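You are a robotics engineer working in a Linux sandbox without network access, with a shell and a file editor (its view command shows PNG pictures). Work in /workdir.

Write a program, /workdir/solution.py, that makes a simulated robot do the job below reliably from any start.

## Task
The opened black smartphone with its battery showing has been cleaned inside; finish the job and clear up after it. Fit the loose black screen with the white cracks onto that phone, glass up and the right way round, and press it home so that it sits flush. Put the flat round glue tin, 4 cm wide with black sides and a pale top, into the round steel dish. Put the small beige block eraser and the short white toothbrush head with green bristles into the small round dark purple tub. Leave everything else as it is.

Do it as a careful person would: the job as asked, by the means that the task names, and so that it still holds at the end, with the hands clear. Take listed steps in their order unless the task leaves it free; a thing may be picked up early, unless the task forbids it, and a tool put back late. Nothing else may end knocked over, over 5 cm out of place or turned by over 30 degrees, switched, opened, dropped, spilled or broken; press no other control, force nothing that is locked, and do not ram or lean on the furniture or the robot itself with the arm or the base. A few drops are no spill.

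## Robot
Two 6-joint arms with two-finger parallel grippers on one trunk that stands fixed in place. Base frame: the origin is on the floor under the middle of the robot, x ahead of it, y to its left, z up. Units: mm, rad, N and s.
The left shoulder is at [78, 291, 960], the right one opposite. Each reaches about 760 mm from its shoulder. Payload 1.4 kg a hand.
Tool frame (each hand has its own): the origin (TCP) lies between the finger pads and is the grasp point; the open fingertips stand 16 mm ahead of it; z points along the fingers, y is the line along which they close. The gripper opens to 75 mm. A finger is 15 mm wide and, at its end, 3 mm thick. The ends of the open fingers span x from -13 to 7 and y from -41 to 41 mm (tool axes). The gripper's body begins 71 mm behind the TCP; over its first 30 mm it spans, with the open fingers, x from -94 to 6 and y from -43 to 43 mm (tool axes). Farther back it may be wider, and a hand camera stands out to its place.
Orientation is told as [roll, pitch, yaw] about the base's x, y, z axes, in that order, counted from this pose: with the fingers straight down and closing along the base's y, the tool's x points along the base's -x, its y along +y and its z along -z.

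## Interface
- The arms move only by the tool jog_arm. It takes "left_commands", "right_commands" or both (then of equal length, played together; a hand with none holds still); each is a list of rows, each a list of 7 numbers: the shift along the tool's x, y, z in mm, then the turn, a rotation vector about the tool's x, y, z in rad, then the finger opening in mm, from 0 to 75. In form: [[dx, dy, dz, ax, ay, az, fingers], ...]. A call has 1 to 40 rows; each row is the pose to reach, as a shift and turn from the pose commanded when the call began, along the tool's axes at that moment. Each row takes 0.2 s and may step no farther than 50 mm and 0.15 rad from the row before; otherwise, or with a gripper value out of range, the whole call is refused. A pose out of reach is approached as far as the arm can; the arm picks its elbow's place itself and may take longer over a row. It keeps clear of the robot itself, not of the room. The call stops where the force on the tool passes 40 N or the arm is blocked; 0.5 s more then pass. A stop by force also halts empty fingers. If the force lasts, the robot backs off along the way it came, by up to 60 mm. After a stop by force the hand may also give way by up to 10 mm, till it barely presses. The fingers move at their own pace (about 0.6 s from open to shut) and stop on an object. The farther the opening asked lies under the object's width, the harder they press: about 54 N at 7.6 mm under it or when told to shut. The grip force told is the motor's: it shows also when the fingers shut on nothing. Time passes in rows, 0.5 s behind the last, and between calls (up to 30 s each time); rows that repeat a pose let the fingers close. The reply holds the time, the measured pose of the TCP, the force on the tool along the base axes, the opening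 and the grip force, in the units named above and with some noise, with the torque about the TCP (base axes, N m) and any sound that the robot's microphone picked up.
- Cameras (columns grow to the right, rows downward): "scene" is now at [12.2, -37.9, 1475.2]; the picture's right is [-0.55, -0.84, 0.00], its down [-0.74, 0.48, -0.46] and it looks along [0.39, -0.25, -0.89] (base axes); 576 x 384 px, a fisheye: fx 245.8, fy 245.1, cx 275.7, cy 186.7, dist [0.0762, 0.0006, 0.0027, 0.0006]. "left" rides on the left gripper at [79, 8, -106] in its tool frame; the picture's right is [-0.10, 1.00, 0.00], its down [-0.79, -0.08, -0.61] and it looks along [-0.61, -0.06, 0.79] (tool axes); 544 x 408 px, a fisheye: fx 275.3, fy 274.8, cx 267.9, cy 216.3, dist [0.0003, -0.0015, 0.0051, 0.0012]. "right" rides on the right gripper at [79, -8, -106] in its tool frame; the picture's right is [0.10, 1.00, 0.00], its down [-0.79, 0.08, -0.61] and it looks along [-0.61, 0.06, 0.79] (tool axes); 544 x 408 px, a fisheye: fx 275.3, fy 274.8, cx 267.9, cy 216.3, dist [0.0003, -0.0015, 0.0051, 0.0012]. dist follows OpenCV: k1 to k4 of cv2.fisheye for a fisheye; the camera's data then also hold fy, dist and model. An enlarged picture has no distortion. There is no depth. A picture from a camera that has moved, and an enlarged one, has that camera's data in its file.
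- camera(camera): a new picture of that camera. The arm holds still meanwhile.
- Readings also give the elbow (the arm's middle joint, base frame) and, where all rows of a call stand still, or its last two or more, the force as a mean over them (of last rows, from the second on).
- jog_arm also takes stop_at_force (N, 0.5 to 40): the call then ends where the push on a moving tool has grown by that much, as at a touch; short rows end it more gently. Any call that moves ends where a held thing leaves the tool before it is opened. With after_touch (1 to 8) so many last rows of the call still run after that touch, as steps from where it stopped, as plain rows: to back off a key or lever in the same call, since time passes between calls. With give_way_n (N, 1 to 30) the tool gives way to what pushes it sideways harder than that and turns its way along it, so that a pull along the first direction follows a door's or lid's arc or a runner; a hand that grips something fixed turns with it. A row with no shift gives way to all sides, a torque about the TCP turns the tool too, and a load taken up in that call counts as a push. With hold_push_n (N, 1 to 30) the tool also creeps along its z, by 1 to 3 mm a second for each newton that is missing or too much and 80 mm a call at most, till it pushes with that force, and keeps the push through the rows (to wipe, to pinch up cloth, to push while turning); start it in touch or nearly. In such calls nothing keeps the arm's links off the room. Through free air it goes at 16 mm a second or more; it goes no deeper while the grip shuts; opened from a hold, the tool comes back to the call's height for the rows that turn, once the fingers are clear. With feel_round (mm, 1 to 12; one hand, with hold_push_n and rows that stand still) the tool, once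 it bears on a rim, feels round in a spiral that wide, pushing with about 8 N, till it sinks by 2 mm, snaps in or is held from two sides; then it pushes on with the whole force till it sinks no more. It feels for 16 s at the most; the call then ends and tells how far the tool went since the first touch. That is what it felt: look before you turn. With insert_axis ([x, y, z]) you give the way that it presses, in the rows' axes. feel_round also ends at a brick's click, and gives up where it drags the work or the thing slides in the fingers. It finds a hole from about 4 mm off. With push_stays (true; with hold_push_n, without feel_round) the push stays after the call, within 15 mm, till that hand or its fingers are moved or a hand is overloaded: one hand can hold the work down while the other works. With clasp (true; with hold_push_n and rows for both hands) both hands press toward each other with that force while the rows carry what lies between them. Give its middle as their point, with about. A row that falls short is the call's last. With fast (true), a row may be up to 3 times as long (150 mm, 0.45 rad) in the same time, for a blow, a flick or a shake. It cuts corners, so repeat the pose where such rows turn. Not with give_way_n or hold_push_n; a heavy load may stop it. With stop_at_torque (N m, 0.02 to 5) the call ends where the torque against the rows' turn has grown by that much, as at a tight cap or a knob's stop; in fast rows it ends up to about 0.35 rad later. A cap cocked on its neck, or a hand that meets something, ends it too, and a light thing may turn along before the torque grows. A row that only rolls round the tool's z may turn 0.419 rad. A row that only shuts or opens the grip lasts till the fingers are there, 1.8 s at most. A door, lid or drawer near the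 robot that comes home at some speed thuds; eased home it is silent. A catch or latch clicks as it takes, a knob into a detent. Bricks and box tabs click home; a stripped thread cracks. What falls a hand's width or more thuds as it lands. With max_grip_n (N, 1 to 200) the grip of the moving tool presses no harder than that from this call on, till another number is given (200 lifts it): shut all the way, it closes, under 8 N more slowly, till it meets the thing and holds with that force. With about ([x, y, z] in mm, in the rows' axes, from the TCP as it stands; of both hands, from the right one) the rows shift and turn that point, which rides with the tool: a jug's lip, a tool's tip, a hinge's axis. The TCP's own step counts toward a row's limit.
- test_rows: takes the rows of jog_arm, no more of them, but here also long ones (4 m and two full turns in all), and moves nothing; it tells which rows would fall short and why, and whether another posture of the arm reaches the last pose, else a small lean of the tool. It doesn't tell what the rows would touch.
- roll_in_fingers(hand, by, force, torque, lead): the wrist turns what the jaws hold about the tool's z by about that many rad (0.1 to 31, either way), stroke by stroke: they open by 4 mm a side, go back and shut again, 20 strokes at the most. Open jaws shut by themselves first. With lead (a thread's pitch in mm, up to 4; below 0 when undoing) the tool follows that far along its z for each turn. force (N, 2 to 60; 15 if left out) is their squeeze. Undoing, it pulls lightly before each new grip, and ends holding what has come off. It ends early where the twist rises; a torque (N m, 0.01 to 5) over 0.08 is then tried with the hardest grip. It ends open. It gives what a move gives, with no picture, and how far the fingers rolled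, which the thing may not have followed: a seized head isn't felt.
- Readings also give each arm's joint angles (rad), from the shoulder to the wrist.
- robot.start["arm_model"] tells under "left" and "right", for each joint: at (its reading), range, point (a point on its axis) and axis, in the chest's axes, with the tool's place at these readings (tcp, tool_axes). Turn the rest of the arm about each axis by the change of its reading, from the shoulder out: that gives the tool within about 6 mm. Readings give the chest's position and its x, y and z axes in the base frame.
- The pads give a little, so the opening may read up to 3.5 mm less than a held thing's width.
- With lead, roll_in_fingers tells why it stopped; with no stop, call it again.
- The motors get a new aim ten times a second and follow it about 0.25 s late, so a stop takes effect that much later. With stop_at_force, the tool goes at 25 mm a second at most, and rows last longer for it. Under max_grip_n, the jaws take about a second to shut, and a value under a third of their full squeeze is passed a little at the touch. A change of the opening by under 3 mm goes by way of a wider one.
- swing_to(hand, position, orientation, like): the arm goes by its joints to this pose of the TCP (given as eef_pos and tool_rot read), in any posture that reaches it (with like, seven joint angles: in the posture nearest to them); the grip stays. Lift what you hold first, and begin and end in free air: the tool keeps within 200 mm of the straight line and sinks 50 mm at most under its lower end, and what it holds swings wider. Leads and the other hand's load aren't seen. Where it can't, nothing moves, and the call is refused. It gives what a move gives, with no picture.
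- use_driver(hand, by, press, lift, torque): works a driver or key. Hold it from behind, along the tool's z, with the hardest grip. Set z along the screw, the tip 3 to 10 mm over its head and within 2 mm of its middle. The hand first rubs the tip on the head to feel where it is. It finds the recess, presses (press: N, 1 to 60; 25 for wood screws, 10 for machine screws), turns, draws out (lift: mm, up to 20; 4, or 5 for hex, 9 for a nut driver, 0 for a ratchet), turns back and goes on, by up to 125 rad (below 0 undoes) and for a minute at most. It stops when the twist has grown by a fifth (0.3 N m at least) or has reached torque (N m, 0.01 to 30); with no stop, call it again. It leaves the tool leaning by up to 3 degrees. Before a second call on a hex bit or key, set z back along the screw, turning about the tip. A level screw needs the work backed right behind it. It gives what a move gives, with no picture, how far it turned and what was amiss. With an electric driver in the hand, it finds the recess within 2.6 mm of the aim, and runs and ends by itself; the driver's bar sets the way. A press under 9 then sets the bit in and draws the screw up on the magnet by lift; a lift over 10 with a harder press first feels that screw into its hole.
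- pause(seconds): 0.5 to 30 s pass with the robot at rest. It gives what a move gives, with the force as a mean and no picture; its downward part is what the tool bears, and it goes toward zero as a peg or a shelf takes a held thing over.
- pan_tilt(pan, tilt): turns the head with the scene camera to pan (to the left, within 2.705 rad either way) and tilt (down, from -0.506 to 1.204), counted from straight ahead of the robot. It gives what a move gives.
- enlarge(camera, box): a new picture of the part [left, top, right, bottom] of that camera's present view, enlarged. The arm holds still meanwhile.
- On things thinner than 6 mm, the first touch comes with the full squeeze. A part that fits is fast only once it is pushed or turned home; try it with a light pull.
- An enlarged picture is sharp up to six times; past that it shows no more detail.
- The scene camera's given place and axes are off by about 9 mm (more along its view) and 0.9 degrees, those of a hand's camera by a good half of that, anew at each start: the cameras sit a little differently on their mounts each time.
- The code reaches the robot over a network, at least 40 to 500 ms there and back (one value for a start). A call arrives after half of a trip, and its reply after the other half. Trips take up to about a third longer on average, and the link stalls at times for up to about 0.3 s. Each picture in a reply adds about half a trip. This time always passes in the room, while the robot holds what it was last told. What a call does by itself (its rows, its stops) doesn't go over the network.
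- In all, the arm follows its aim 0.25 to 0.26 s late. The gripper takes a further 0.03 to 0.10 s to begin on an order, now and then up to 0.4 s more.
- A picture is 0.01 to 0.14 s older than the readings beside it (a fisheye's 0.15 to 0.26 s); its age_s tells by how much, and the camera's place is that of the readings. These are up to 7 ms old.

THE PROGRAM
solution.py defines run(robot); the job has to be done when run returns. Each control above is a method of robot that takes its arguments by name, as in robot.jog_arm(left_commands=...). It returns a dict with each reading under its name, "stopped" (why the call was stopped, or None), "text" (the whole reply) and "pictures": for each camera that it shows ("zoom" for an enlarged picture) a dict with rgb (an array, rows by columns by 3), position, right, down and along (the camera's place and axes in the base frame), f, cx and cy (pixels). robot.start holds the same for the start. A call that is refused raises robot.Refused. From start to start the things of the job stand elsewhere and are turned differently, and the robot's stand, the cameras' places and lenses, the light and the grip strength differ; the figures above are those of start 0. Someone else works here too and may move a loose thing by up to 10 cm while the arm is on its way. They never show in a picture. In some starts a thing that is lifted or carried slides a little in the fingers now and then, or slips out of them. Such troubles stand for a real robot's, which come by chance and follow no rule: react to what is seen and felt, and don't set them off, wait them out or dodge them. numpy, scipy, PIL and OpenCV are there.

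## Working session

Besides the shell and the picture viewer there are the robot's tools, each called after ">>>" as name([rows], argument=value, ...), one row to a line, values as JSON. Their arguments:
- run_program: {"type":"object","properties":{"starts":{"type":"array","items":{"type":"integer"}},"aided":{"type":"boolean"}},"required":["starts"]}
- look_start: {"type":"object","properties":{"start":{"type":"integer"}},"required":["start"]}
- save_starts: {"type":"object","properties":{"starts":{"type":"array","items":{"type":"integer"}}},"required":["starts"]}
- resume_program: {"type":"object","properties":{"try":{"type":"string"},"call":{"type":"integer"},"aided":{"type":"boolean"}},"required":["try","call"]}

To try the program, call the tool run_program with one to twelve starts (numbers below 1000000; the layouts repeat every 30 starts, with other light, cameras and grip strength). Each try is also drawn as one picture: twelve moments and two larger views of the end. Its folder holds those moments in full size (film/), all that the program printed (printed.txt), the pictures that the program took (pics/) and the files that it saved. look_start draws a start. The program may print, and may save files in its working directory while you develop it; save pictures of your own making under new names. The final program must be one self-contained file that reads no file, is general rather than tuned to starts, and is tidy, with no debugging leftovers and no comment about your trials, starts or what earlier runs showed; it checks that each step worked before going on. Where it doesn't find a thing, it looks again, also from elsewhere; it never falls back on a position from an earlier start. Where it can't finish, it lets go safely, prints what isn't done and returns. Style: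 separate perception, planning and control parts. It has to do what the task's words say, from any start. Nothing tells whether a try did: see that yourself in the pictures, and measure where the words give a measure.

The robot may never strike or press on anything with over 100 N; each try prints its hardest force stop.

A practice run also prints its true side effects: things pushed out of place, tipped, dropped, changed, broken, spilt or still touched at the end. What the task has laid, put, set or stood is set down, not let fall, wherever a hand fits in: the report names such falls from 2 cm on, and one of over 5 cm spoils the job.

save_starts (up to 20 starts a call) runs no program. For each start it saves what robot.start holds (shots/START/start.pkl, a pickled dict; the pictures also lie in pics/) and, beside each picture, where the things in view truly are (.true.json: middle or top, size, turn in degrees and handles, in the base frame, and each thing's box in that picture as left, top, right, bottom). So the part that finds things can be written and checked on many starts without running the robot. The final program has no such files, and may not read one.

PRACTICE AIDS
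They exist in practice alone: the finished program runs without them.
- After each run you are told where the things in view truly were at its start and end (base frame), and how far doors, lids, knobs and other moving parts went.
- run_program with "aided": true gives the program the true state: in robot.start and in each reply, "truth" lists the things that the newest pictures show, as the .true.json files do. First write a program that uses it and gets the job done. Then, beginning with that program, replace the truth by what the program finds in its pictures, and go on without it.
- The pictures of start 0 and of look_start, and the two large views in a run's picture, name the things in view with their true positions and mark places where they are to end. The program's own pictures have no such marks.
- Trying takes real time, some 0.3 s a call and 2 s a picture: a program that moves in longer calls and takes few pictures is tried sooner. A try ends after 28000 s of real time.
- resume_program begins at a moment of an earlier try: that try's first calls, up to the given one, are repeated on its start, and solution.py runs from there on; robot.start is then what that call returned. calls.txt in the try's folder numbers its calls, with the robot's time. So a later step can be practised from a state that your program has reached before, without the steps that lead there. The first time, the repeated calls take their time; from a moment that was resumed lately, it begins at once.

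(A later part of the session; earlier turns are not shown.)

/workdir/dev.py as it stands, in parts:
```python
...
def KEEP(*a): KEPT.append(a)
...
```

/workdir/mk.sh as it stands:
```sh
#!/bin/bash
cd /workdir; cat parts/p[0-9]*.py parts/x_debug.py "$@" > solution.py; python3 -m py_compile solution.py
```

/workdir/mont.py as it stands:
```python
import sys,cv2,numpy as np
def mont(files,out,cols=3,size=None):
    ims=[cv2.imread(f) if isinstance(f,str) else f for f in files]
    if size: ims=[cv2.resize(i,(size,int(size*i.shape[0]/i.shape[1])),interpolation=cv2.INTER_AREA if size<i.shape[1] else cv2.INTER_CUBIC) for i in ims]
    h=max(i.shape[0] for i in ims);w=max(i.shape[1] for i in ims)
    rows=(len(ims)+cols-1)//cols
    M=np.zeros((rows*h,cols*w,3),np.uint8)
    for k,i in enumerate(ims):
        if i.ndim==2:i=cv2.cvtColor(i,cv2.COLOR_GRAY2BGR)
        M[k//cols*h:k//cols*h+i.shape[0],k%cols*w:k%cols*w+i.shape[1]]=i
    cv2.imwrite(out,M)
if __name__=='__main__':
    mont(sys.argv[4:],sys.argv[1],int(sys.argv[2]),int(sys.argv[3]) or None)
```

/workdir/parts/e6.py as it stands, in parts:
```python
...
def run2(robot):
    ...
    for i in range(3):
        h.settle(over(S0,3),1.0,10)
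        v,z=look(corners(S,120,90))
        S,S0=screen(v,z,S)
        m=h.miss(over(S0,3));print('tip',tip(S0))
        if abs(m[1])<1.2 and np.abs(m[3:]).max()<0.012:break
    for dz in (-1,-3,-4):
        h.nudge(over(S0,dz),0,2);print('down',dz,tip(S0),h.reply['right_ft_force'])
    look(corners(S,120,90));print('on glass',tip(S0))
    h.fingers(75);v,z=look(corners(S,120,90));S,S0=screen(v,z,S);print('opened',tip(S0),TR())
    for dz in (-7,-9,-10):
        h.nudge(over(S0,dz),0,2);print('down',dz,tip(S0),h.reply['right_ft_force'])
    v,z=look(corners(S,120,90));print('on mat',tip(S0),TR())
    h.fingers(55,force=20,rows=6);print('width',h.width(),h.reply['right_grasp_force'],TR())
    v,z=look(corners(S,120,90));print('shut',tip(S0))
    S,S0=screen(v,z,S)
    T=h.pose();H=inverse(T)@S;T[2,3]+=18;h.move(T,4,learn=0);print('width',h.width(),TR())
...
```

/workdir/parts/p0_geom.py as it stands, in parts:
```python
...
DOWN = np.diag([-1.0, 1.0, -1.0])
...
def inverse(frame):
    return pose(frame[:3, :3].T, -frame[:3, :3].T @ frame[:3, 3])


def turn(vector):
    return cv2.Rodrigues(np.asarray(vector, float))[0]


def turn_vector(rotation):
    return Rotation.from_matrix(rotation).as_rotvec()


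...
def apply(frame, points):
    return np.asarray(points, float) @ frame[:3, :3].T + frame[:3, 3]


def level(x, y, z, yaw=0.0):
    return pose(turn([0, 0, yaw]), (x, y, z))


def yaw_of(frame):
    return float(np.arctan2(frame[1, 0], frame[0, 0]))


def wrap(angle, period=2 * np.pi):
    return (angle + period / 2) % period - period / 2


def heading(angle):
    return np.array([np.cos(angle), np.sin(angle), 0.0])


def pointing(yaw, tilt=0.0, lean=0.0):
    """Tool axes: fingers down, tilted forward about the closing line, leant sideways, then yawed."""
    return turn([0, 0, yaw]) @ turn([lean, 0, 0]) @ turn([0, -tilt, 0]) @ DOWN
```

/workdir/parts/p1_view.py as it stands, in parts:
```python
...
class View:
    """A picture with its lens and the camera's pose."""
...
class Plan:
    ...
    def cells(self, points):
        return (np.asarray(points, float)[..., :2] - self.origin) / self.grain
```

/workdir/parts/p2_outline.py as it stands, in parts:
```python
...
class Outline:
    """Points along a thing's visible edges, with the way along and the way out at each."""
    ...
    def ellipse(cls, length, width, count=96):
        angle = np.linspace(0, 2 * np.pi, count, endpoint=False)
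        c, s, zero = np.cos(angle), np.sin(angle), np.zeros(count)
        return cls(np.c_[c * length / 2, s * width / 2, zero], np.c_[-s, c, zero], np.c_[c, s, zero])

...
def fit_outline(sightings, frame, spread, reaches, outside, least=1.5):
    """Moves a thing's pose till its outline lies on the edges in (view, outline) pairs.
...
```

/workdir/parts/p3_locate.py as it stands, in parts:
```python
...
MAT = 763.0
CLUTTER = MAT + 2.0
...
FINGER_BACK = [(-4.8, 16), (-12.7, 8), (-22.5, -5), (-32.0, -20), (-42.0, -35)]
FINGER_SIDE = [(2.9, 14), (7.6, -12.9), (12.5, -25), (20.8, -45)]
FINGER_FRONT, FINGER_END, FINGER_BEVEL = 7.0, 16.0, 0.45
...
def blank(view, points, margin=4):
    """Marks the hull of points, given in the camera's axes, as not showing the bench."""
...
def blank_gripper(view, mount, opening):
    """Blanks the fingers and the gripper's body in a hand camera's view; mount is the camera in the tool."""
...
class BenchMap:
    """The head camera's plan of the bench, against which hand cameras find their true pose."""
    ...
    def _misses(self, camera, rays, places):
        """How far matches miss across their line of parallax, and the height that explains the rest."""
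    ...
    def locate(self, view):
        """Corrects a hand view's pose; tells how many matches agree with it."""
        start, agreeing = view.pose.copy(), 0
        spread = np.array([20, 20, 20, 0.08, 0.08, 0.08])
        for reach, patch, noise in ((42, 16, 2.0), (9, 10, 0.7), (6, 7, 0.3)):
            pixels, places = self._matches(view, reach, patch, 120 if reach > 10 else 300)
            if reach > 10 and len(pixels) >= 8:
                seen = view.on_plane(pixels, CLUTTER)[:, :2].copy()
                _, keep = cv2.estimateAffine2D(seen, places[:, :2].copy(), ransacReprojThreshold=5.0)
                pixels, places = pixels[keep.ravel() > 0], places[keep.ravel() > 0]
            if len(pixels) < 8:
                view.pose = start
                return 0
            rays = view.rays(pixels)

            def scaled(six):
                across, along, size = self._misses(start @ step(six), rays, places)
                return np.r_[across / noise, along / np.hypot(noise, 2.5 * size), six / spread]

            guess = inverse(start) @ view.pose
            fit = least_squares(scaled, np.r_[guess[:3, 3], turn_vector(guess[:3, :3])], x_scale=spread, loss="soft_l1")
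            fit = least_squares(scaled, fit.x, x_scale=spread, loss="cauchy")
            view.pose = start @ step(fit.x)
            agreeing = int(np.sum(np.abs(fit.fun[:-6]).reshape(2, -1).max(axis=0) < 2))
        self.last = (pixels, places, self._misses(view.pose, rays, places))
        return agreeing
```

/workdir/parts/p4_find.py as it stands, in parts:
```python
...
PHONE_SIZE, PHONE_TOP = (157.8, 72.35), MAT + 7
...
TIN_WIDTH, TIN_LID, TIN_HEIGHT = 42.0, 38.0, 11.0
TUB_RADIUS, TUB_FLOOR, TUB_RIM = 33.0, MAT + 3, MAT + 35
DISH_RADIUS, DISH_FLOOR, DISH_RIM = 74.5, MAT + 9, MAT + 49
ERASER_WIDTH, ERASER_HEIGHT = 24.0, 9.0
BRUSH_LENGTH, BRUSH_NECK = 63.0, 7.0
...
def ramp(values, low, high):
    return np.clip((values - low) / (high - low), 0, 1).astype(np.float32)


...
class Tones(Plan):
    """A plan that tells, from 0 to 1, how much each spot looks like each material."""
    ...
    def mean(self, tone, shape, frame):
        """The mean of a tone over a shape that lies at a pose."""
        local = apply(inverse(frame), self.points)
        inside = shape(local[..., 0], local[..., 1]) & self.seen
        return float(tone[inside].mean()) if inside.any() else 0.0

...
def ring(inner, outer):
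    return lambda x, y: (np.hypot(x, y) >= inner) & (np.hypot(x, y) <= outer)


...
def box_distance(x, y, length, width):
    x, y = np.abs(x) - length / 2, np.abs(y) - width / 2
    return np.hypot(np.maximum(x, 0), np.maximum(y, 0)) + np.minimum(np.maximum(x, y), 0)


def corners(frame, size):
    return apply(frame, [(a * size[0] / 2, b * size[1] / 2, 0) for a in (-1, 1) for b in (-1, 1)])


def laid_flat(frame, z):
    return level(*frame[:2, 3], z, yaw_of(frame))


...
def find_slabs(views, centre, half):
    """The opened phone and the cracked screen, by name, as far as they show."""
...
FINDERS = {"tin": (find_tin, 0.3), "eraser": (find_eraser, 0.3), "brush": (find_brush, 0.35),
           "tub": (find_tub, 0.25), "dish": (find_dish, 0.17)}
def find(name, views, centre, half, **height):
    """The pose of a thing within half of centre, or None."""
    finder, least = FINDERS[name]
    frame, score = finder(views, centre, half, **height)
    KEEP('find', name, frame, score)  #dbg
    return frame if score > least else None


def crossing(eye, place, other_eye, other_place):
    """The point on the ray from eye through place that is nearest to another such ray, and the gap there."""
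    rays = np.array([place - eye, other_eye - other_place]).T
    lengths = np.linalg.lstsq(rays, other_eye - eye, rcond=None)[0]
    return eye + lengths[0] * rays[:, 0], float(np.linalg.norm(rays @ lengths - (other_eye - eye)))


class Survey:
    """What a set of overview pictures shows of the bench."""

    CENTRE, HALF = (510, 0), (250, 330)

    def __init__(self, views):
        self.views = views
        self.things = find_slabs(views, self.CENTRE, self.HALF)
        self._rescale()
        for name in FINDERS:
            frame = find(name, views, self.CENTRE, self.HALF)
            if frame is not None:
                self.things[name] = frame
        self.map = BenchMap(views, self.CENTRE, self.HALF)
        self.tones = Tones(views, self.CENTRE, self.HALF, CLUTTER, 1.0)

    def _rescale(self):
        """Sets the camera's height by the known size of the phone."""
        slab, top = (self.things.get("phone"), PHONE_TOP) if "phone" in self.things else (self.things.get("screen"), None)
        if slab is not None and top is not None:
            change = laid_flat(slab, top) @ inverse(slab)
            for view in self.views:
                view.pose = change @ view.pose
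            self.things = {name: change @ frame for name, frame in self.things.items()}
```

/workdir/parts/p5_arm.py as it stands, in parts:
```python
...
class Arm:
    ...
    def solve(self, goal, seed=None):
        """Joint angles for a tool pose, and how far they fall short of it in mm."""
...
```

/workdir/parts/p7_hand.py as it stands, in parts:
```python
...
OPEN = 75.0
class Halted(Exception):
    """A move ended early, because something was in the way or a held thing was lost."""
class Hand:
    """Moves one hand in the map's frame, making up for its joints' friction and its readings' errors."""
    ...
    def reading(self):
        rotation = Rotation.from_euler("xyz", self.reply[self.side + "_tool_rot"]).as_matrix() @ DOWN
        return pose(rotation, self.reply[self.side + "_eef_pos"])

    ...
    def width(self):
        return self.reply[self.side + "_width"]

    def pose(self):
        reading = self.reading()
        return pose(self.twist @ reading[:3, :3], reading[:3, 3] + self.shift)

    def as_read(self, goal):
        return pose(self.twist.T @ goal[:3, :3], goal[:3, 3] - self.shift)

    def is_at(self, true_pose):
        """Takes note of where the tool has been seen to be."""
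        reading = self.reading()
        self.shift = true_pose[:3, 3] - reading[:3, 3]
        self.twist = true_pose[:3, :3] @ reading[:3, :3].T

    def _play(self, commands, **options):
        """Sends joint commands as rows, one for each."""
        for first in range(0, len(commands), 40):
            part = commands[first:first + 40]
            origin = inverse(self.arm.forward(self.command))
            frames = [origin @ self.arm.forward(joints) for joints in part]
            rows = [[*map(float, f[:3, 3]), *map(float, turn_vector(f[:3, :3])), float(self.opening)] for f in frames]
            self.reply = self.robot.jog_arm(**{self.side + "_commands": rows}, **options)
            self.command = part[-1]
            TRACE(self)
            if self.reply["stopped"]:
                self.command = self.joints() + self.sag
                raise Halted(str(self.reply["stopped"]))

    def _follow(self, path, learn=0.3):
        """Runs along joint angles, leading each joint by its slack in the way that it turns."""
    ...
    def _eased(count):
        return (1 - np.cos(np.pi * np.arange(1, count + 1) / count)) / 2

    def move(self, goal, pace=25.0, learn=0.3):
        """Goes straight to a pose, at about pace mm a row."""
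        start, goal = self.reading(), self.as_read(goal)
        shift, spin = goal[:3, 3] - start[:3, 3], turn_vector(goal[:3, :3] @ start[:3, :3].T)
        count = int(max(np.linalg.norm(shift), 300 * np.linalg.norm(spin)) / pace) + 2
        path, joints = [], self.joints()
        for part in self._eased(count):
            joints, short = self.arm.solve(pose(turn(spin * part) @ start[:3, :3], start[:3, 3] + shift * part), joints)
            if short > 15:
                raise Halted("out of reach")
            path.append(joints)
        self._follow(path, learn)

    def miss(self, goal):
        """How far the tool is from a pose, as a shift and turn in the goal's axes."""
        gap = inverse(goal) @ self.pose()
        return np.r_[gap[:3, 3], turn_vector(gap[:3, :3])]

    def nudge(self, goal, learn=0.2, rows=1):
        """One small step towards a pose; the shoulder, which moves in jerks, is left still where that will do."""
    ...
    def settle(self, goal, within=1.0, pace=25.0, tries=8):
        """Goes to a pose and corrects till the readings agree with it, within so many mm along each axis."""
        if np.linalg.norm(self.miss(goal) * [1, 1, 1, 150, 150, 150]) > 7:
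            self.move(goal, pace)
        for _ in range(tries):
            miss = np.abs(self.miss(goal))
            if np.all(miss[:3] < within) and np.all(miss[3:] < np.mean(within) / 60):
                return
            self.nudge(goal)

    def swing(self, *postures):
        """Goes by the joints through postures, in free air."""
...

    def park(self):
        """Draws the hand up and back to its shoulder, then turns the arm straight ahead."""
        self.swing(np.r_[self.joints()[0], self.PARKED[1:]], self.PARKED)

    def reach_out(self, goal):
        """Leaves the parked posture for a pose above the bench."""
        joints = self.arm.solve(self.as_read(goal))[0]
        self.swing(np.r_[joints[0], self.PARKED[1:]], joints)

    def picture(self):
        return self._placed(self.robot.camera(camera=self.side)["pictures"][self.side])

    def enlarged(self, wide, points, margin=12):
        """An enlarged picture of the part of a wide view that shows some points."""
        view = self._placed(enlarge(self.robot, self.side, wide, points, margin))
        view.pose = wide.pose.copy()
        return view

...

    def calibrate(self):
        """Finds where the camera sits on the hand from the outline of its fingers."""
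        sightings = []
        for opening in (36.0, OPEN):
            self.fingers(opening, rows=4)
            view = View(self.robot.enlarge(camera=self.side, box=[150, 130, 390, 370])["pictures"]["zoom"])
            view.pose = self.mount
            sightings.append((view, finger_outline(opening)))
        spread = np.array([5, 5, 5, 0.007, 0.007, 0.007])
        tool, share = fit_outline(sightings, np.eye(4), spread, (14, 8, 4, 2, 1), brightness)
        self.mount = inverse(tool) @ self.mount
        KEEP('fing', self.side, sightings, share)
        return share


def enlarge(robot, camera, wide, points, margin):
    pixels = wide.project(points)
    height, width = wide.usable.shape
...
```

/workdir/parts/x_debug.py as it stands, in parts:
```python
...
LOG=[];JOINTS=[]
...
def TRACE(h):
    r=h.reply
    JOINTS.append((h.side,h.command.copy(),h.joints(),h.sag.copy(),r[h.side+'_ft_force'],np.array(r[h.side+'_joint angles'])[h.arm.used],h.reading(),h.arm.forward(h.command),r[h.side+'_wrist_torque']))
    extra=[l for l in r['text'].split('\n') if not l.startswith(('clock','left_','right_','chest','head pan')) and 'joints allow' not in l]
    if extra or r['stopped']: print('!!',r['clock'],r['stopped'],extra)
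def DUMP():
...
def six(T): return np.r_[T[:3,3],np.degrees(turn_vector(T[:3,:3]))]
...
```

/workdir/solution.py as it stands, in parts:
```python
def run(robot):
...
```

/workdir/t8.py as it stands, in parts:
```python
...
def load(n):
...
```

View /workdir/v/m.png

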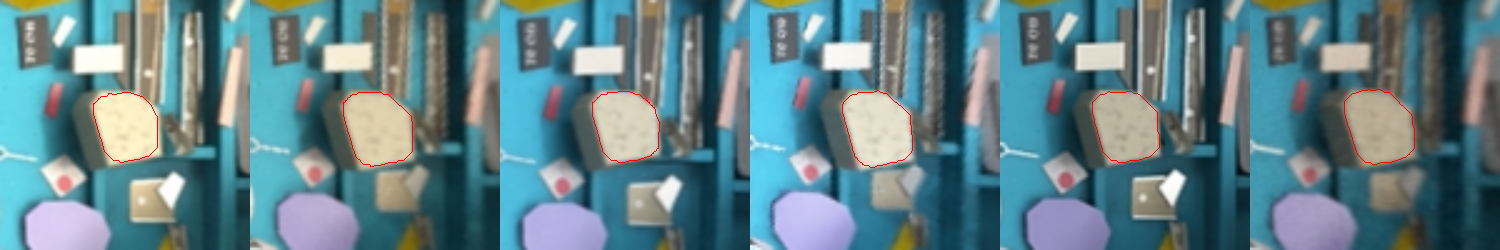

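```bash
cd /workdir && python3 - <<'E'
s=open('parts/p4_find.py').read()
a=s.index('def crossing');b=s.index('class Survey')
s=s[:a]+'''def triangulate(frame, eye, other, other_eye, noise):
    """Joins two sightings of a thing, both laid on one level; noise is their error along and across it.

    Returns its pose at the height that they agree on, and by how many times that error they still differ.
    """
    slope, other_slope = ((f[:3, 3] - e) / (f[2, 3] - e[2]) for f, e in ((frame, eye), (other, other_eye)))
    parallax, gap = ((frame[:3, :3].T @ v)[:2] / noise for v in (slope - other_slope, other[:3, 3] - frame[:3, 3]))
    rise = np.clip(parallax @ gap / (parallax @ parallax + 1 / 16), -7, 12)
    return pose(other[:3, :3], other[:3, 3] + rise * other_slope), float(np.linalg.norm(gap - rise * parallax))


'''+s[b:]
a=s.index('class Survey')
s=s[:a]+'''class Survey:
    """What a set of overview pictures shows of the bench."""

    CENTRE, HALF = (510, 0), (250, 330)

    def __init__(self, views):
        self.views = views
        self.things = find_slabs(views, self.CENTRE, self.HALF)
        self.correction = np.eye(4)
        if "phone" in self.things:
            self._level_by(self.things["phone"])
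        self.eye = views[0].pose[:3, 3]
        for name in FINDERS:
            frame = find(name, views, self.CENTRE, self.HALF)
            if frame is not None:
                self.things[name] = frame
        self.map = BenchMap(views, self.CENTRE, self.HALF)
        self.tones = Tones(views, self.CENTRE, self.HALF, CLUTTER, 1.0)

    def _level_by(self, phone):
        """Corrects the camera's height by the known size of the phone."""
        self.correction = laid_flat(phone, PHONE_TOP) @ inverse(phone)
        for view in self.views:
            view.pose = self.correction @ view.pose
        self.things = {name: self.correction @ frame for name, frame in self.things.items()}

    def holds(self, holder, name):
        """Whether a thing shows inside the dish or the tub."""
        if holder not in self.things:
            return False
        middle = self.things[holder][:3, 3]
        if name == "tin":
            tin = find("tin", self.views, middle, DISH_RADIUS, z=DISH_FLOOR + TIN_HEIGHT)
            return tin is not None and np.linalg.norm((tin[:3, 3] - middle)[:2]) < DISH_RADIUS - TIN_WIDTH / 2
        return tub_holds(self.views, self.things[holder], name)


def tub_holds(views, tub, name):
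    """Whether enough of a thing's colour shows through the tub's opening."""
    tones = Tones(views, tub[:3, 3], TUB_RADIUS + 4, tub[2, 3], 0.6)
    tone, least = (tones.beige, 0.03) if name == "eraser" else (tones.green * ramp(tones.value, 0.15, 0.3), 0.01)
    share = tones.mean(cv2.morphologyEx(tone, cv2.MORPH_OPEN, np.ones((3, 3))), ring(0, TUB_RADIUS - 2), tub)
    KEEP('holds', name, share)  #dbg
    return share > least
'''
open('parts/p4_find.py','w').write(s)
s=open('parts/p3_locate.py').read()
s=s.replace("self._misses(view.pose, rays, places))\n        return","self._misses(view.pose, rays, places))  #dbg\n        return")
open('parts/p3_locate.py','w').write(s)
s=open('parts/p7_hand.py').read()
s=s.replace("TRACE(self)\n","TRACE(self)  #dbg\n").replace("sightings, share)\n","sightings, share)  #dbg\n")
a=s.index('    def move(');b=s.index('    def miss(')
s=s[:a]+'''    def move(self, *goals, pace=25.0, learn=0.3):
        """Goes straight from pose to pose, at about pace mm a row."""
        frames = [self.reading()] + [self.as_read(goal) for goal in goals]
        marks = np.cumsum([0] + [distance(a, b) + 1e-6 for a, b in zip(frames, frames[1:])])
        path, joints = [], self.joints()
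        for mark in marks[-1] * self._eased(int(marks[-1] / pace) + 2):
            leg = min(np.searchsorted(marks, mark), len(goals)) - 1
            part = (mark - marks[leg]) / (marks[leg + 1] - marks[leg])
            joints, short = self.arm.solve(between(frames[leg], frames[leg + 1], part), joints)
            if short > 15:
                raise Halted("out of reach")
            path.append(joints)
        self._follow(path, learn)

    def rise(self, height, pace=8.0):
        self.move(raised(self.pose(), height), pace=pace, learn=0)

'''+s[b:]
s=s.replace("self.move(goal, pace)","self.move(goal, pace=pace)")
s=s.replace('''    def park(self):''','''    def push(self, force):
        """Presses along the fingers with a force; tells what was heard."""
        self._play([self.command] * 12, hold_push_n=force)
        return self.reply["text"]

    def park(self):''')
s=s.replace('''    def picture(self):
        return self._placed(self.robot.camera(camera=self.side)["pictures"][self.side])
''','''    def picture(self, held=()):
        """A picture without the gripper and the thing whose corners, in the tool's axes, are given."""
        return self._placed(self.robot.camera(camera=self.side)["pictures"][self.side], held)
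''')
a=s.index('    def enlarged(');b=s.index('    def calibrate(')
s=s[:a]+'''    def enlarged(self, wide, points, held=()):
        """An enlarged picture of the part of a wide view that shows some points."""
        view = self._placed(enlarge(self.robot, self.side, wide, points, 12), held)
        view.pose = wide.pose.copy()
        return view

    def _placed(self, picture, held):
        view = View(picture)
        view.pose = self.pose() @ self.mount
        blank_gripper(view, self.mount, self.width())
        if len(held):
            blank(view, apply(inverse(self.mount), held), 1)
        return view

'''+s[b:]
open('parts/p7_hand.py','w').write(s)
s=open('parts/p0_geom.py').read()
s=s.replace('''def yaw_of''','''def raised(frame, height):
    return pose(frame[:3, :3], frame[:3, 3] + [0, 0, height])


def distance(a, b):
    """How far apart two poses are, in mm; a turn counts as the sweep of a long lever."""
    return max(np.linalg.norm(b[:3, 3] - a[:3, 3]), 250 * np.linalg.norm(turn_vector(b[:3, :3] @ a[:3, :3].T)))


def between(a, b, part):
    spin = turn_vector(b[:3, :3] @ a[:3, :3].T)
    return pose(turn(spin * part) @ a[:3, :3], a[:3, 3] + (b[:3, 3] - a[:3, 3]) * part)


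def yaw_of''')
open('parts/p0_geom.py','w').write(s)
E
cat > parts/p6_plan.py <<'E'


# ======================================================================
# Planning: grips, releases and ways that keep clear of things
# ======================================================================

TOE = np.array([6.0, 0.0, 16.0])


def grid(xs, ys, zs):
    return np.stack(np.meshgrid(xs, ys, zs), axis=-1).reshape(-1, 3)


def gripper_points(opening):
    """Points on the fingers, the gripper's body and its camera, in the tool's axes."""
    depths = np.array([16, 13, 10, 6, 2, -3, -8, -13, -19, -26, -35, -45])
    back = np.interp(-depths, [-z for _, z in FINGER_BACK], [x for x, _ in FINGER_BACK])
    thick = np.interp(-depths, [-z for _, z in FINGER_SIDE], [y for y, _ in FINGER_SIDE])
    parts = [grid([-94, -45, 6], [-43, 0, 43], [-71]), grid([66, 92], [-22, 0, 22], [-93, -119]), grid([25, 45], [-15, 15], [-95])]
    for side in (1, -1):
        for x, y in ((FINGER_FRONT, 0), (FINGER_FRONT, thick), (back, 1.5), ((back + FINGER_FRONT) / 2, 0.75 * thick)):
            parts.append(np.stack(np.broadcast_arrays(x, side * (opening / 2 + y), depths), axis=1))
    return np.vstack(parts)


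class Obstacles:
    """What stands on the bench, as upright solids: a distance in the plan and a height for each."""

    def __init__(self, survey, without):
        self.solids = {}
        for name, frame in survey.things.items():
            if name != without:
                self.put(name, frame)
        self.tones = survey.tones
        clutter = self.tones.bench < 0.5
        if without in survey.things:
            clutter &= self._shape(without, survey.things[without])(self.tones.points) > 4
        clutter = cv2.morphologyEx(clutter.astype(np.uint8), cv2.MORPH_OPEN, np.ones((3, 3)))
        self.free = cv2.distanceTransform(1 - clutter, cv2.DIST_L2, 3) * self.tones.grain

    def put(self, name, frame):
        top = {"phone": 2, "screen": 1, "brush": 10, "eraser": 6, "dish": 4}.get(name, 1)
        self.solids[name] = self._shape(name, frame), frame[2, 3] + top

    @staticmethod
    def _shape(name, frame):
        def apart(points):
            x, y, _ = np.moveaxis(apply(inverse(frame), points), -1, 0)
            if name in ("phone", "screen"):
                return box_distance(x, y, *PHONE_SIZE)
            if name == "brush":
                return np.minimum(box_distance(x, y, BRUSH_LENGTH, BRUSH_NECK), box_distance(x - 18, y, 30, 14))
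            middle, half = {"tin": (0, TIN_WIDTH / 2), "eraser": (0, 15), "tub": (TUB_RADIUS - 1.5, 1.5),
                            "dish": (DISH_RADIUS - 5, 6)}[name]
            return np.abs(np.hypot(x, y) - middle) - half
        return apart

    @staticmethod
    def _gap(apart, above):
        return np.hypot(np.maximum(apart, 0), np.maximum(above, 0)) + np.minimum(np.maximum(apart, above), 0)

    def clearance(self, points):
        """The least distance of points from the known things; the last axis but one lists the points."""
        gaps = [self._gap(shape(points), points[..., 2] - top).min(axis=-1) for shape, top in self.solids.values()]
        return np.min(gaps, axis=0) if gaps else np.full(points.shape[:-2], 50.0)

    def clutter_clearance(self, points):
        """The least distance of points from the small things that lie about, taken to be low."""
        u, v = self.tones.cells(points).T
        apart = map_coordinates(self.free, [v, u], order=1, mode="nearest")
        return float(self._gap(apart, points[:, 2] - MAT - 6).min())

    def lift(self, points, margin):
        """How far points have to be raised to pass over everything."""
        needs = [np.max((top + margin - points[:, 2])[shape(points) < 1.5 * margin], initial=0)
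                 for shape, top in self.solids.values()]
        return max([MAT + 8 + margin - points[:, 2].min(), 0] + needs)

    def way(self, start, goal, points, margin=9.0):
        """Poses that carry points, given in the tool's axes, low over the bench from start to goal."""
        count = int(distance(start, goal) / 12) + 2
        frames = [between(start, goal, part) for part in np.linspace(0, 1, count)]
        needs = np.array([self.lift(apply(frame, points), margin) for frame in frames])
        apart = np.abs(np.subtract.outer(np.arange(count), np.arange(count)))
        return [raised(frame, lift) for frame, lift in zip(frames, np.max(needs - 8 * apart, axis=1))]


@dataclass
class Item:
    """A small thing to put away. Its places count from the pose that its finder gives."""

    name: str
    holder: str
    body: np.ndarray      # points on its surface
    width: float          # across the grip
    opening: float        # of the fingers on their way down
    depth: float          # of the fingertips below its pose
    holds: tuple          # where along its x it may be gripped
    dip: float            # how far its far end is lowered to go into the holder


def drum(width, height):
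    return np.vstack([Outline.ellipse(width, width, 16).points - [0, 0, z] for z in (0, height)])


BRUSH_BODY = np.vstack([grid(np.linspace(-31, 3, 8), [-3.5, 3.5], [-3.5, 3.5]), grid([7, 19, 31], [-6, 6], [-3.5, 9])])
ITEMS = [Item("tin", "dish", drum(TIN_WIDTH, TIN_HEIGHT), TIN_WIDTH, 55, 8.5, (0,), 0.0),
         Item("eraser", "tub", drum(ERASER_WIDTH + 3, ERASER_HEIGHT), ERASER_WIDTH, 36, 6.0, (0,), 0.0),
         Item("brush", "tub", BRUSH_BODY, BRUSH_NECK, 18, 3.5, (-2, -7), 0.62)]
HOLDER_DEPTHS = {"dish": DISH_RIM - DISH_FLOOR, "tub": TUB_RIM - TUB_FLOOR}
SPARE_OPENING = 9.0


@dataclass
class Transfer:
    """How one arm takes an item and sets it into its holder; the poses count from those things' places."""

    side: str
    hold: float
    grip_yaw: float
    grip_tilt: float
    release: np.ndarray
    merit: float


def grip_pose(item, frame, hold, yaw, tilt):
    """The tool's pose for a grip; yaw counts from the item's own."""
    rotation = pointing(yaw_of(frame) + yaw, tilt)
    return pose(rotation, apply(frame, [hold, 0, -item.depth]) - rotation @ TOE)


def outward(arm, frame):
    """The heading from an arm's shoulder to a pose."""
    away = frame[:3, 3] - arm.points[0]
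    return float(np.arctan2(away[1], away[0]))


def reach_merit(arm, goal):
    ease = min(arm.ease(goal), arm.ease(raised(goal, 60)))
    return min(ease, 0.25) / 0.25 if ease > 0.07 else -np.inf


def best_grip(arm, item, frame, tilt, obstacles):
    """(merit, hold, yaw) of the best grip at a tilt."""
    ahead = outward(arm, frame) - yaw_of(frame)
    yaws = (0, np.pi) if item.dip else ahead + np.linspace(-1.2, 1.2, 13)
    fingers, options = gripper_points(item.opening), []
    for hold, yaw in itertools.product(item.holds, yaws):
        points = apply(grip_pose(item, frame, hold, yaw, tilt), fingers)
        clear = obstacles.clearance(points)
        merit = min(clear, 12) / 6 + min(obstacles.clutter_clearance(points), 5) / 5 - 0.6 * abs(wrap(yaw - ahead))
        options.append((merit if clear > 1 else -np.inf, hold, yaw))
    reachable = [(merit + reach_merit(arm, grip_pose(item, frame, hold, yaw, tilt)), hold, yaw)
                 for merit, hold, yaw in sorted(options, reverse=True)[:6] if merit > -np.inf]
    return max(reachable, default=(-np.inf, 0, 0))


def best_release(arm, item, held, tilt, holder, obstacles):
    """(merit, tool pose) of the best way to set down what was gripped at a tilt; held is in the tool's axes."""
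    points = np.vstack([gripper_points(item.width + SPARE_OPENING), held])
    span = 22 if item.holder == "dish" else 12
    best = (-np.inf, None)
    for turned, change in itertools.product((0, -0.4, 0.4), (0, 0.12) if item.dip else (0, 0.15, -0.15, -0.3)):
        yaw = outward(arm, holder) + turned
        rotation = pointing(yaw, tilt - item.dip + change)
        floor = holder[2, 3] - HOLDER_DEPTHS[item.holder] - (held @ rotation.T)[:, 2].min()
        offsets = grid(np.linspace(-span, span, 13), [0], [1.0, 4.0, 8.0, 12.0])
        middle = rotation @ (held.max(axis=0) + held.min(axis=0)) / 2
        places = np.r_[(holder[:3, 3] - middle)[:2], floor] + offsets @ turn([0, 0, yaw]).T
        clear = obstacles.clearance(places[:, None] + points @ rotation.T)
        wanted = -15 if item.holder == "dish" else 0
        merits = np.minimum(clear, 6) / 2 - offsets[:, 2] / 10 - np.abs(offsets[:, 0] - wanted) / 40
        choice = np.argmax(merits)
        merit = merits[choice] - 2 * abs(change) - abs(turned)
        if clear[choice] > 0.5 and merit + 1 > best[0]:
            goal = pose(rotation, places[choice])
            best = max(best, (merit + reach_merit(arm, goal), goal), key=lambda option: option[0])
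    return best


def plan_transfer(arms, item, survey, obstacles):
    """The best way to put an item away with either arm, or None."""
    frame, holder = survey.things[item.name], survey.things[item.holder]
    plans = []
    for (side, arm), tilt in itertools.product(arms.items(), (0.2, 0.35, 0.5, 0.6, 0.7, 0.78)):
        merit, hold, yaw = best_grip(arm, item, frame, tilt, obstacles)
        if merit > -np.inf and tilt >= item.dip - 0.15:
            held = apply(inverse(grip_pose(item, frame, hold, yaw, tilt)) @ frame, item.body)
            more, release = best_release(arm, item, held, tilt, holder, obstacles)
            if more > -np.inf:
                plans.append(Transfer(side, hold, yaw, tilt, inverse(holder) @ release, merit + more - 0.5 * tilt))
    return max(plans, key=lambda plan: plan.merit, default=None)


def over(frame, height, along=0.0, across=0.0, tilt=0.0):
    """The tool's pose with its fingertips at a height over a phone or screen, closing across it."""
    rotation = pointing(0, tilt)
    return frame @ pose(rotation, np.array([along, across, height]) - rotation @ [6 * np.sign(tilt), 0, 16])


def plan_fitting(arms, screen, phone):
    """(side, end, tilt) for taking the screen to the phone; end turns their poses to the gripper's heading."""
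    plans = []
    for tilt in (0.0, 0.2, 0.4):
        for (side, arm), yaw in itertools.product(arms.items(), (0, np.pi)):
            end = level(0, 0, 0, yaw)
            merit = min(reach_merit(arm, over(frame @ end, 0, tilt=tilt)) for frame in (screen, phone))
            if merit > -np.inf:
                plans.append((merit + 0.1 * min(arm.ease(over(phone @ end, 0, tilt=tilt)), 1) - 3 * tilt, (side, end, tilt)))
    return max(plans, key=lambda plan: plan[0], default=(0, None))[1]
E
sed -i '1i import itertools\nfrom dataclasses import dataclass\n' parts/p0_geom.py
cat > a.py <<'E'
from dev import *
for s in (0,4,25):
    log=pickle.load(open('runs/009_start%d/log.pkl'%s,'rb'))
    tiles=[View(t) for t in log['tiles']]
    S=Survey(tiles);arms={k:Arm(log['start'],k) for k in ('left','right')}
    p=plan_fitting(arms,S.things['screen'],S.things['phone']);print(s,p[0],yaw_of(p[1]),p[2])
    for item in ITEMS:
        t0=time.time();O=Obstacles(S,item.name);p=plan_transfer(arms,item,S,O)
        if p is None: print(item.name,None);continue
        F=S.things[item.name];G=grip_pose(item,F,p.hold,p.grip_yaw,p.grip_tilt);R=S.things[item.holder]@p.release
        held=apply(inverse(G)@F,item.body)
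        pts=apply(G,gripper_points(item.opening));rp=np.vstack([gripper_points(item.width+9),held])
        print('  ',item.name,p.side,'hold',p.hold,'yaw %.0f tilt %.2f'%(np.degrees(p.grip_yaw+yaw_of(F)),p.grip_tilt),'merit %.2f'%p.merit,'clear %.1f %.1f ease %.2f'%(O.clearance(pts),O.clutter_clearance(pts),arms[p.side].ease(G)),
          '| toe',apply(p.release,TOE),'ypt',Rotation.from_matrix(R[:3,:3]@DOWN).as_euler('xyz')[1:],'clear %.1f ease %.2f low %.1f'%(O.clearance(apply(R,rp)),arms[p.side].ease(R),apply(R,held)[:,2].min()),'t=%.1f'%(time.time()-t0))
        del S.things[item.name]
E
python3 a.py
```

```text
0 right 0.0 0.0
   tin left hold 0 yaw -15 tilt 0.60 merit 6.90 clear 14.2 20.3 ease 0.42 | toe [ -2.948   1.291 -33.417] ypt [-0.75  -0.413] clear 6.3 ease 0.37 low 773.0 t=2.1
   eraser right hold 0 yaw 26 tilt 0.50 merit 5.35 clear 18.5 0.0 ease 0.39 | toe [ -0.139  -0.176 -19.02 ] ypt [-0.35  0.9 ] clear 5.4 ease 0.47 low 774.0 t=1.0
   brush left hold -2 yaw -42 tilt 0.50 merit 6.21 clear 47.8 3.0 ease 0.58 | toe [-9.301  5.817 -4.826] ypt [ 0.12  -0.559] clear 6.1 ease 0.49 low 774.0 t=0.5
4 right 0.0 0.0
   tin right hold 0 yaw 38 tilt 0.60 merit 6.88 clear 12.1 15.7 ease 0.59 | toe [ -2.943  -1.302 -33.412] ypt [-0.75   0.416] clear 6.3 ease 0.28 low 773.0 t=2.6
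   eraser right hold 0 yaw 18 tilt 0.50 merit 5.35 clear 15.9 0.0 ease 0.44 | toe [ -0.162  -0.155 -19.022] ypt [-0.35   0.763] clear 5.4 ease 0.58 low 774.0 t=0.9
   brush left hold -2 yaw -42 tilt 0.60 merit 6.19 clear 52.2 2.9 ease 0.58 | toe [-8.483  7.334 -4.826] ypt [ 0.02  -0.713] clear 6.1 ease 0.43 low 774.0 t=0.5
25 left 3.141592653589793 0.0
   tin left hold 0 yaw -11 tilt 0.50 merit 7.52 clear 13.8 19.9 ease 0.36 | toe [-13.694   5.252 -36.5  ] ypt [-0.5   -0.366] clear 6.6 ease 0.39 low 773.0 t=1.8
   eraser right hold 0 yaw 32 tilt 0.50 merit 5.34 clear 18.9 0.0 ease 0.43 | toe [ -0.119  -0.19  -19.043] ypt [-0.35   1.012] clear 5.4 ease 0.39 low 774.0 t=0.9
   brush left hold -2 yaw -42 tilt 0.50 merit 6.23 clear 42.8 3.3 ease 0.46 | toe [-9.716  5.093 -4.826] ypt [ 0.12  -0.483] clear 6.1 ease 0.52 low 774.0 t=0.4
```

```bash
cd /workdir && cat > parts/p8_job.py <<'E'


# ======================================================================
# Control: the job
# ======================================================================

class Head:
    """Takes sharp overview pictures of the bench."""

    SPOTS = [(x, y, MAT) for x in (400, 620) for y in (-200, 0, 200)]

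    def __init__(self, robot):
        self.robot = robot
        self.wide, self.correction = None, np.eye(4)

    def aim(self, pan):
        self.robot.pan_tilt(pan=pan, tilt=1.0)
        self.wide = View(self.robot.camera(camera="scene")["pictures"]["scene"])
        self.correction = np.eye(4)

    def survey(self):
        views = [View(enlarge(self.robot, "scene", self.wide, [spot], 50)) for spot in self.SPOTS]
        for view in views:
            view.pose = self.correction @ view.pose
        KEEP('tiles', views)  #dbg
        survey = Survey(views)
        self.correction = survey.correction @ self.correction
        SURVEY(survey)  #dbg
        return survey


def sight(hand, survey, name, held=()):
    """Looks at a thing with a hand's camera, learns where the hand truly is, and tells the thing's pose."""
    view = hand.picture(held)
    agreeing = survey.map.locate(view)
    if agreeing >= 12:
        hand.is_at(view.pose @ inverse(hand.mount))
    else:
        view.pose = hand.pose() @ hand.mount
    mapped = survey.things[name]
    span, noise = SIGHTING[name]
    seen = find(name, [view], mapped[:3, 3], span)
    KEEP('sight', name, view, hand.pose(), mapped, seen, held, hand.mount)  #dbg
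    if seen is None:
        raise Halted(f"the {name} is not where it was")
    frame, mismatch = triangulate(mapped, survey.eye, seen, view.pose[:3, 3], noise)
    SAY('sight', name, 'n', agreeing, 'd', frame[:3, 3] - mapped[:3, 3], 'mis', round(mismatch, 1), 'shift', hand.shift)  #dbg
    if mismatch > 8:
        raise Halted(f"the {name} has moved")
    return frame


SIGHTING = {"tin": (45, (0.4, 0.4)), "eraser": (40, (0.5, 0.5)), "brush": (55, (2.5, 0.5)),
            "tub": (65, (1.2, 1.2)), "dish": (105, (1.5, 1.5))}


class Stowing:
    """One try at putting a small thing into its holder."""

    def __init__(self, hand, item, plan, survey, obstacles):
        self.hand, self.item, self.plan, self.survey, self.obstacles = hand, item, plan, survey, obstacles
        self.held, self.taken_at = None, None

    def run(self):
        self.take()
        try:
            self.put()
        except Halted:
            if self.holding():
                self.put_back()
            raise

    def holding(self):
        return -4.5 < self.hand.width() - self.item.width < 8

    def grip(self, frame, height=0.0):
        return raised(grip_pose(self.item, frame, self.plan.hold, self.plan.grip_yaw, self.plan.grip_tilt), height)

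    def take(self):
        hand, item = self.hand, self.item
        hand.opening = item.opening
        hand.reach_out(self.grip(self.survey.things[item.name], 70))
        frame = sight(hand, self.survey, item.name)
        hand.move(self.grip(frame, item.depth + 18), pace=12)
        frame = sight(hand, self.survey, item.name)
        hand.settle(self.grip(frame, item.depth + 5), 1.5, pace=8)
        hand.move(self.grip(frame), pace=5, learn=0)
        hand.settle(self.grip(frame), 1.2, tries=2)
        KEEP('grasp', item.name, hand.picture(), hand.pose(), frame)  #dbg
        SAY('at grip', hand.miss(self.grip(frame))[:3], 'toe', apply(hand.pose(), TOE), TR(hand, item.name))  #dbg
        hand.fingers(0, force=20, rows=6)
        SAY('width', hand.width(), TR(hand, item.name))  #dbg
        if not self.holding():
            hand.fingers(item.opening)
            raise Halted(f"the fingers missed the {item.name}")
        self.taken_at = hand.pose()
        self.held = apply(inverse(hand.pose()) @ frame, item.body)
        self.held[:, 1] -= self.held[:, 1].mean()

    def carry(self, goal):
        """Carries the thing low over the bench to a place above a pose."""
        points = np.vstack([gripper_points(self.item.width), self.held])
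        self.hand.move(*self.obstacles.way(self.hand.pose(), goal, points), pace=18)
        if not self.holding():
            raise Halted(f"the {self.item.name} has slipped out")

    def put(self):
        hand, item = self.hand, self.item
        holder = self.survey.things[item.holder]
        height = holder[2, 3] + 8 - apply(holder @ self.plan.release, self.held)[:, 2].min()
        self.carry(raised(holder @ self.plan.release, height))
        SAY('carried', apply(hand.pose(), self.held).mean(0), TR(hand, item.name))  #dbg
        release = sight(hand, self.survey, item.holder, self.held) @ self.plan.release
        SAY('sighted', apply(hand.pose(), self.held).mean(0), TR(hand, item.holder))  #dbg
        hand.settle(raised(release, height - 3), 1.5, pace=8, tries=3)
        hand.move(release, pace=6, learn=0)
        KEEP('release', item.name, hand.picture(), hand.pose(), self.held)  #dbg
        SAY('lowered', hand.miss(release)[:3], apply(hand.pose(), self.held).mean(0), 'low', apply(hand.pose(), self.held)[:, 2].min(), TR(hand, item.name, item.holder))  #dbg
        self.let_go()
        SAY('let go', TR(hand, item.name, item.holder))  #dbg

    def put_back(self):
        self.carry(self.taken_at)
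        self.hand.move(raised(self.taken_at, 2), pace=5, learn=0)
        self.let_go()

    def let_go(self):
        self.hand.fingers(self.hand.width() + SPARE_OPENING, rows=4)


class Fitting:
    """One try at laying the screen on the phone and pressing it home."""

    def __init__(self, hand, end, tilt, survey):
        self.hand, self.tilt, self.survey = hand, tilt, survey
        self.phone, self.screen = survey.things["phone"] @ end, survey.things["screen"] @ end
        self.held = None

    def run(self):
        self.take()
        self.lay()
        return self.press()

    def over(self, frame, height, along=0.0, across=0.0):
        return over(laid_flat(frame, frame[2, 3]), height, along, across, self.tilt)

    def look(self, points, by_map=False):
        """Takes pictures, and learns from the phone's outline where the hand truly is."""
        hand = self.hand
        held = () if self.held is None else corners(self.held, (160, 73))
        wide = hand.picture(held)
        if by_map:
            self.survey.map.locate(wide)
        views = [wide, hand.enlarged(wide, points, held)]
        seen, share = fit_outline([(view, PHONE_OUTLINE) for view in views], self.phone,
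                                  np.array([5, 5, 5, 0.03, 0.03, 0.05]), (8, 4, 1.5, 1) if by_map else (4, 2, 1), cyanness)
        KEEP('look', views, hand.pose(), self.phone, seen, share, self.held, hand.mount)  #dbg
        if share < 0.6:
            raise Halted("the phone is not where it was")
        if by_map:
            self.phone = laid_flat(seen, PHONE_TOP)
        camera = self.phone @ inverse(seen) @ wide.pose
        before = hand.pose()  #dbg
        hand.is_at(camera @ inverse(hand.mount))
        SAY('look', round(share, 2), 'jump', six(inverse(before) @ hand.pose()))  #dbg
        for view in views:
            view.pose = camera
        return views

    def see_screen(self, by_map=False):
        views = self.look(corners(self.screen, (160, 150) if by_map else (120, 90)), by_map)
        seen, share = fit_outline([(view, SCREEN_OUTLINE) for view in views], laid_flat(self.screen, SCREEN_TOP),
                                  np.array([5, 5, 0.5, 0.01, 0.01, 0.05]), (5, 2.5, 1.5, 1), cyanness)
        SAY('screen', round(share, 2), six(inverse(self.phone) @ seen))  #dbg
        if share < 0.45:
            raise Halted("the screen is not where it was")
        self.screen = seen

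    def take(self):
        hand = self.hand
        side = np.sign(apply(inverse(self.screen), self.phone[:3, 3])[1])
        hand.opening = 64.0
        hand.reach_out(self.over(self.screen, 65, 30, 40 * side))
        self.see_screen(by_map=True)
        for _ in range(3):
            hand.settle(self.over(self.screen, 6.5), 1.0, pace=10)
            self.see_screen()
            miss = np.abs(hand.miss(self.over(self.screen, 6.5)))
            if miss[1] < 1.2 and miss[3:].max() < 0.012:
                break
        for height in (2.7, 0.7, -0.3):
            hand.nudge(self.over(self.screen, height), 0, 2)
        SAY('on glass', hand.miss(self.over(self.screen, 0))[:3])  #dbg
        hand.fingers(OPEN)
        self.see_screen()
        for height in (-3.3, -5.3, -6.3):
            hand.nudge(self.over(self.screen, height), 0, 2)
        SAY('on mat', hand.miss(self.over(self.screen, 0))[:3], TR(hand, 'phone', 'screen'))  #dbg
        hand.fingers(55, force=20, rows=6)
        SAY('width', hand.width(), TR(hand, 'phone', 'screen'))  #dbg
        if not self.holding():
            hand.fingers(OPEN)
            raise Halted("the fingers missed the screen")
        self.held = inverse(hand.pose()) @ self.screen
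        self.held[1, 3] = 0
        hand.rise(18, pace=4)

    def holding(self):
        return 66 < self.hand.width() < 72

    def see_held(self, reaches):
        """Finds how the screen sits in the fingers."""
        hand = self.hand
        if not self.holding():
            raise Halted("the screen has slipped out")
        wide = hand.picture()
        views = [wide, hand.enlarged(wide, corners(hand.pose() @ self.held, SCREEN_SIZE))]
        seen, share = fit_outline([(view, SCREEN_OUTLINE) for view in views], hand.pose() @ self.held,
                                  np.array([5, 2, 2, 0.03, 0.06, 0.03]), reaches, cyanness)
        KEEP('held', views, hand.pose(), self.held, seen, share, self.phone, hand.mount)  #dbg
        self.held = inverse(hand.pose()) @ seen
        SAY('held', round(share, 2), six(pose(DOWN) @ self.held), TR(hand, 'phone', 'screen'))  #dbg

    def lay(self):
        hand = self.hand
        self.see_held((5, 3, 2, 1))
        self.look(corners(self.phone, PHONE_SIZE), by_map=True)
        above = lambda height: raised(self.phone, height) @ inverse(self.held)
        for height in (12, 6):
            hand.settle(above(height), 0.7, pace=10)
            KEEP('above', hand.picture(), hand.pose(), self.held, self.phone)  #dbg
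        for height in (3, 1, -1):
            hand.nudge(above(height), 0, 2)
        SAY('down', six(inverse(self.phone) @ hand.pose() @ self.held), TR(hand, 'phone', 'screen'))  #dbg
        hand.fingers(OPEN, rows=4)
        self.held = None
        hand.rise(12, pace=4)
        KEEP('laid', (w := hand.picture()), hand.enlarged(w, corners(self.phone, PHONE_SIZE)), hand.pose(), self.phone)  #dbg
        SAY('laid', TR(hand, 'phone', 'screen'))  #dbg

    def press(self):
        hand, snapped = self.hand, False
        hand.opening = 30.0
        for along in (0, 50, -50):
            hand.move(self.over(self.phone, 9, along), pace=10)
            hand.move(self.over(self.phone, 2, along), pace=4, learn=0)
            snapped |= "snap" in hand.push(6)
            SAY('pressed', snapped, hand.miss(self.over(self.phone, 2, along))[:3], TR(hand, 'phone', 'screen'))  #dbg
            hand.lift_off()
            if not snapped:
                break
        return snapped


class Job:
    def __init__(self, robot):
        self.head = Head(robot)
        self.hands = {side: Hand(robot, side) for side in ("left", "right")}
        self.arms = {side: hand.arm for side, hand in self.hands.items()}
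        self.survey = None

    def prepare(self):
        for hand in self.hands.values():
            drawn_back = hand.pose()
            drawn_back[0, 3] = min(drawn_back[0, 3], 200)
            hand.move(drawn_back)
            hand.park()
            share = hand.calibrate()
            SAY('calib', share, hand.mount[:3, 3])  #dbg
        self.head.aim(0.0)
        self.survey = self.head.survey()

    def attempt(self, hand, action):
        """Runs one try of a step, clears the bench's view and looks at the outcome."""
        outcome = False
        try:
            outcome = action.run()
        except Halted as reason:
            print("Starting over:", reason)
        hand.withdraw()
        self.survey = self.head.survey()
        return outcome

    def fit_screen(self):
        for _ in range(3):
            if not {"phone", "screen"} <= set(self.survey.things):
                return False
            side, end, tilt = plan_fitting(self.arms, self.survey.things["screen"], self.survey.things["phone"])
            SAY('PLAN screen', side, tilt)  #dbg
            if self.attempt(self.hands[side], Fitting(self.hands[side], end, tilt, self.survey)):
                return True
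        return False

    def stow(self, item):
        for _ in range(3):
            if self.survey.holds(item.holder, item.name):
                return True
            if not {item.name, item.holder} <= set(self.survey.things):
                return False
            obstacles = Obstacles(self.survey, item.name)
            plan = plan_transfer(self.arms, item, self.survey, obstacles)
            SAY('PLAN', item.name, plan and (plan.side, round(plan.grip_yaw, 2), plan.grip_tilt))  #dbg
            if plan is None:
                return False
            self.attempt(self.hands[plan.side], Stowing(self.hands[plan.side], item, plan, self.survey, obstacles))
        return self.survey.holds(item.holder, item.name)


def run(robot):
    job = Job(robot)
    job.prepare()
    undone = [] if job.fit_screen() else ["the screen is not pressed home on the phone"]
    undone += [f"the {item.name} is not in the {item.holder}" for item in ITEMS if not job.stow(item)]
    print("Not done: " + "; ".join(undone) if undone else "The job is done.")
E
python3 - <<'E'
s=open('/workdir/parts/p7_hand.py').read()
s=s.replace('''    def park(self):
        """Draws the hand up and back to its shoulder, then turns the arm straight ahead."""
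        self.swing(np.r_[self.joints()[0], self.PARKED[1:]], self.PARKED)
''','''    def lift_off(self):
        """Ends a push, which has left the robot's aim somewhere beyond the surface."""
        touch = self.pose()[2, 3]
        for _ in range(6):
            self.command = self.joints() + self.sag
            self.rise(9, pace=4)
            if self.pose()[2, 3] > touch + 4:
                break
        self.command = self.joints() + self.sag

    def park(self):
        """Draws the hand up and back to its shoulder, then turns the arm straight ahead."""
        self.swing(np.r_[self.joints()[0], self.PARKED[1:]], self.PARKED)
        self.shift, self.twist = np.zeros(3), np.eye(3)

    def withdraw(self):
        """Rises straight out of the work and parks."""
        height = MAT + 105 - self.pose()[2, 3]
        if height > 0:
            self.rise(height, pace=14)
        self.park()
''')
open('/workdir/parts/p7_hand.py','w').write(s)
s=open('/workdir/parts/x_debug.py').read()
s+='''
NAMES={'phone':'cracked phone','screen':'cracked screen','tin':'UV glue tin','eraser':'rubber eraser','brush':'toothbrush head','tub':'screw tub','dish':'steel parts dish'}
LINES=[]
def SAY(*a):
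    LINES.append(' '.join(str(np.round(x,1)) if isinstance(x,np.ndarray) else str(x) for x in a))
def TR(h,*names):
    r=h.reply
    if 'truth' not in r: return ''
    try: r=h.robot.camera(camera='scene');t1=r.get('truth',[])
    except Exception: t1=[]
    t={x['name']:x for x in list(h.reply.get('truth',[]))+list(t1)}
    return ' '.join('%s=%s'%(n,(t[NAMES[n]].get('centre'),t[NAMES[n]].get('yaw'),t[NAMES[n]].get('tilt'),t[NAMES[n]].get('foot_top_z')) if NAMES[n] in t else None) for n in names).replace('.0','')
def SURVEY(s):
    SAY('SURVEY',*['%s %s'%(n,np.round(np.r_[F[:3,3],np.degrees(yaw_of(F))]).astype(int)) for n,F in s.things.items()])
    SAY('  scores',*[('%s %.2f'%(k[1],k[3]) if k[0]=='find' else 'slab %s %.2f/%.2f'%tuple(k[1:])) for k in LOG[-12:] if k[0] in('find','slab')])
_run=run
def run(robot):
    try: _run(robot)
    finally:
        DUMP();open('say.txt','w').write('\\n'.join(LINES)+'\\n')
'''
s=s.replace("print('!!',","SAY('!!',")
open('/workdir/parts/x_debug.py','w').write(s)
E
./mk.sh && echo ok
```

```text
ok
```

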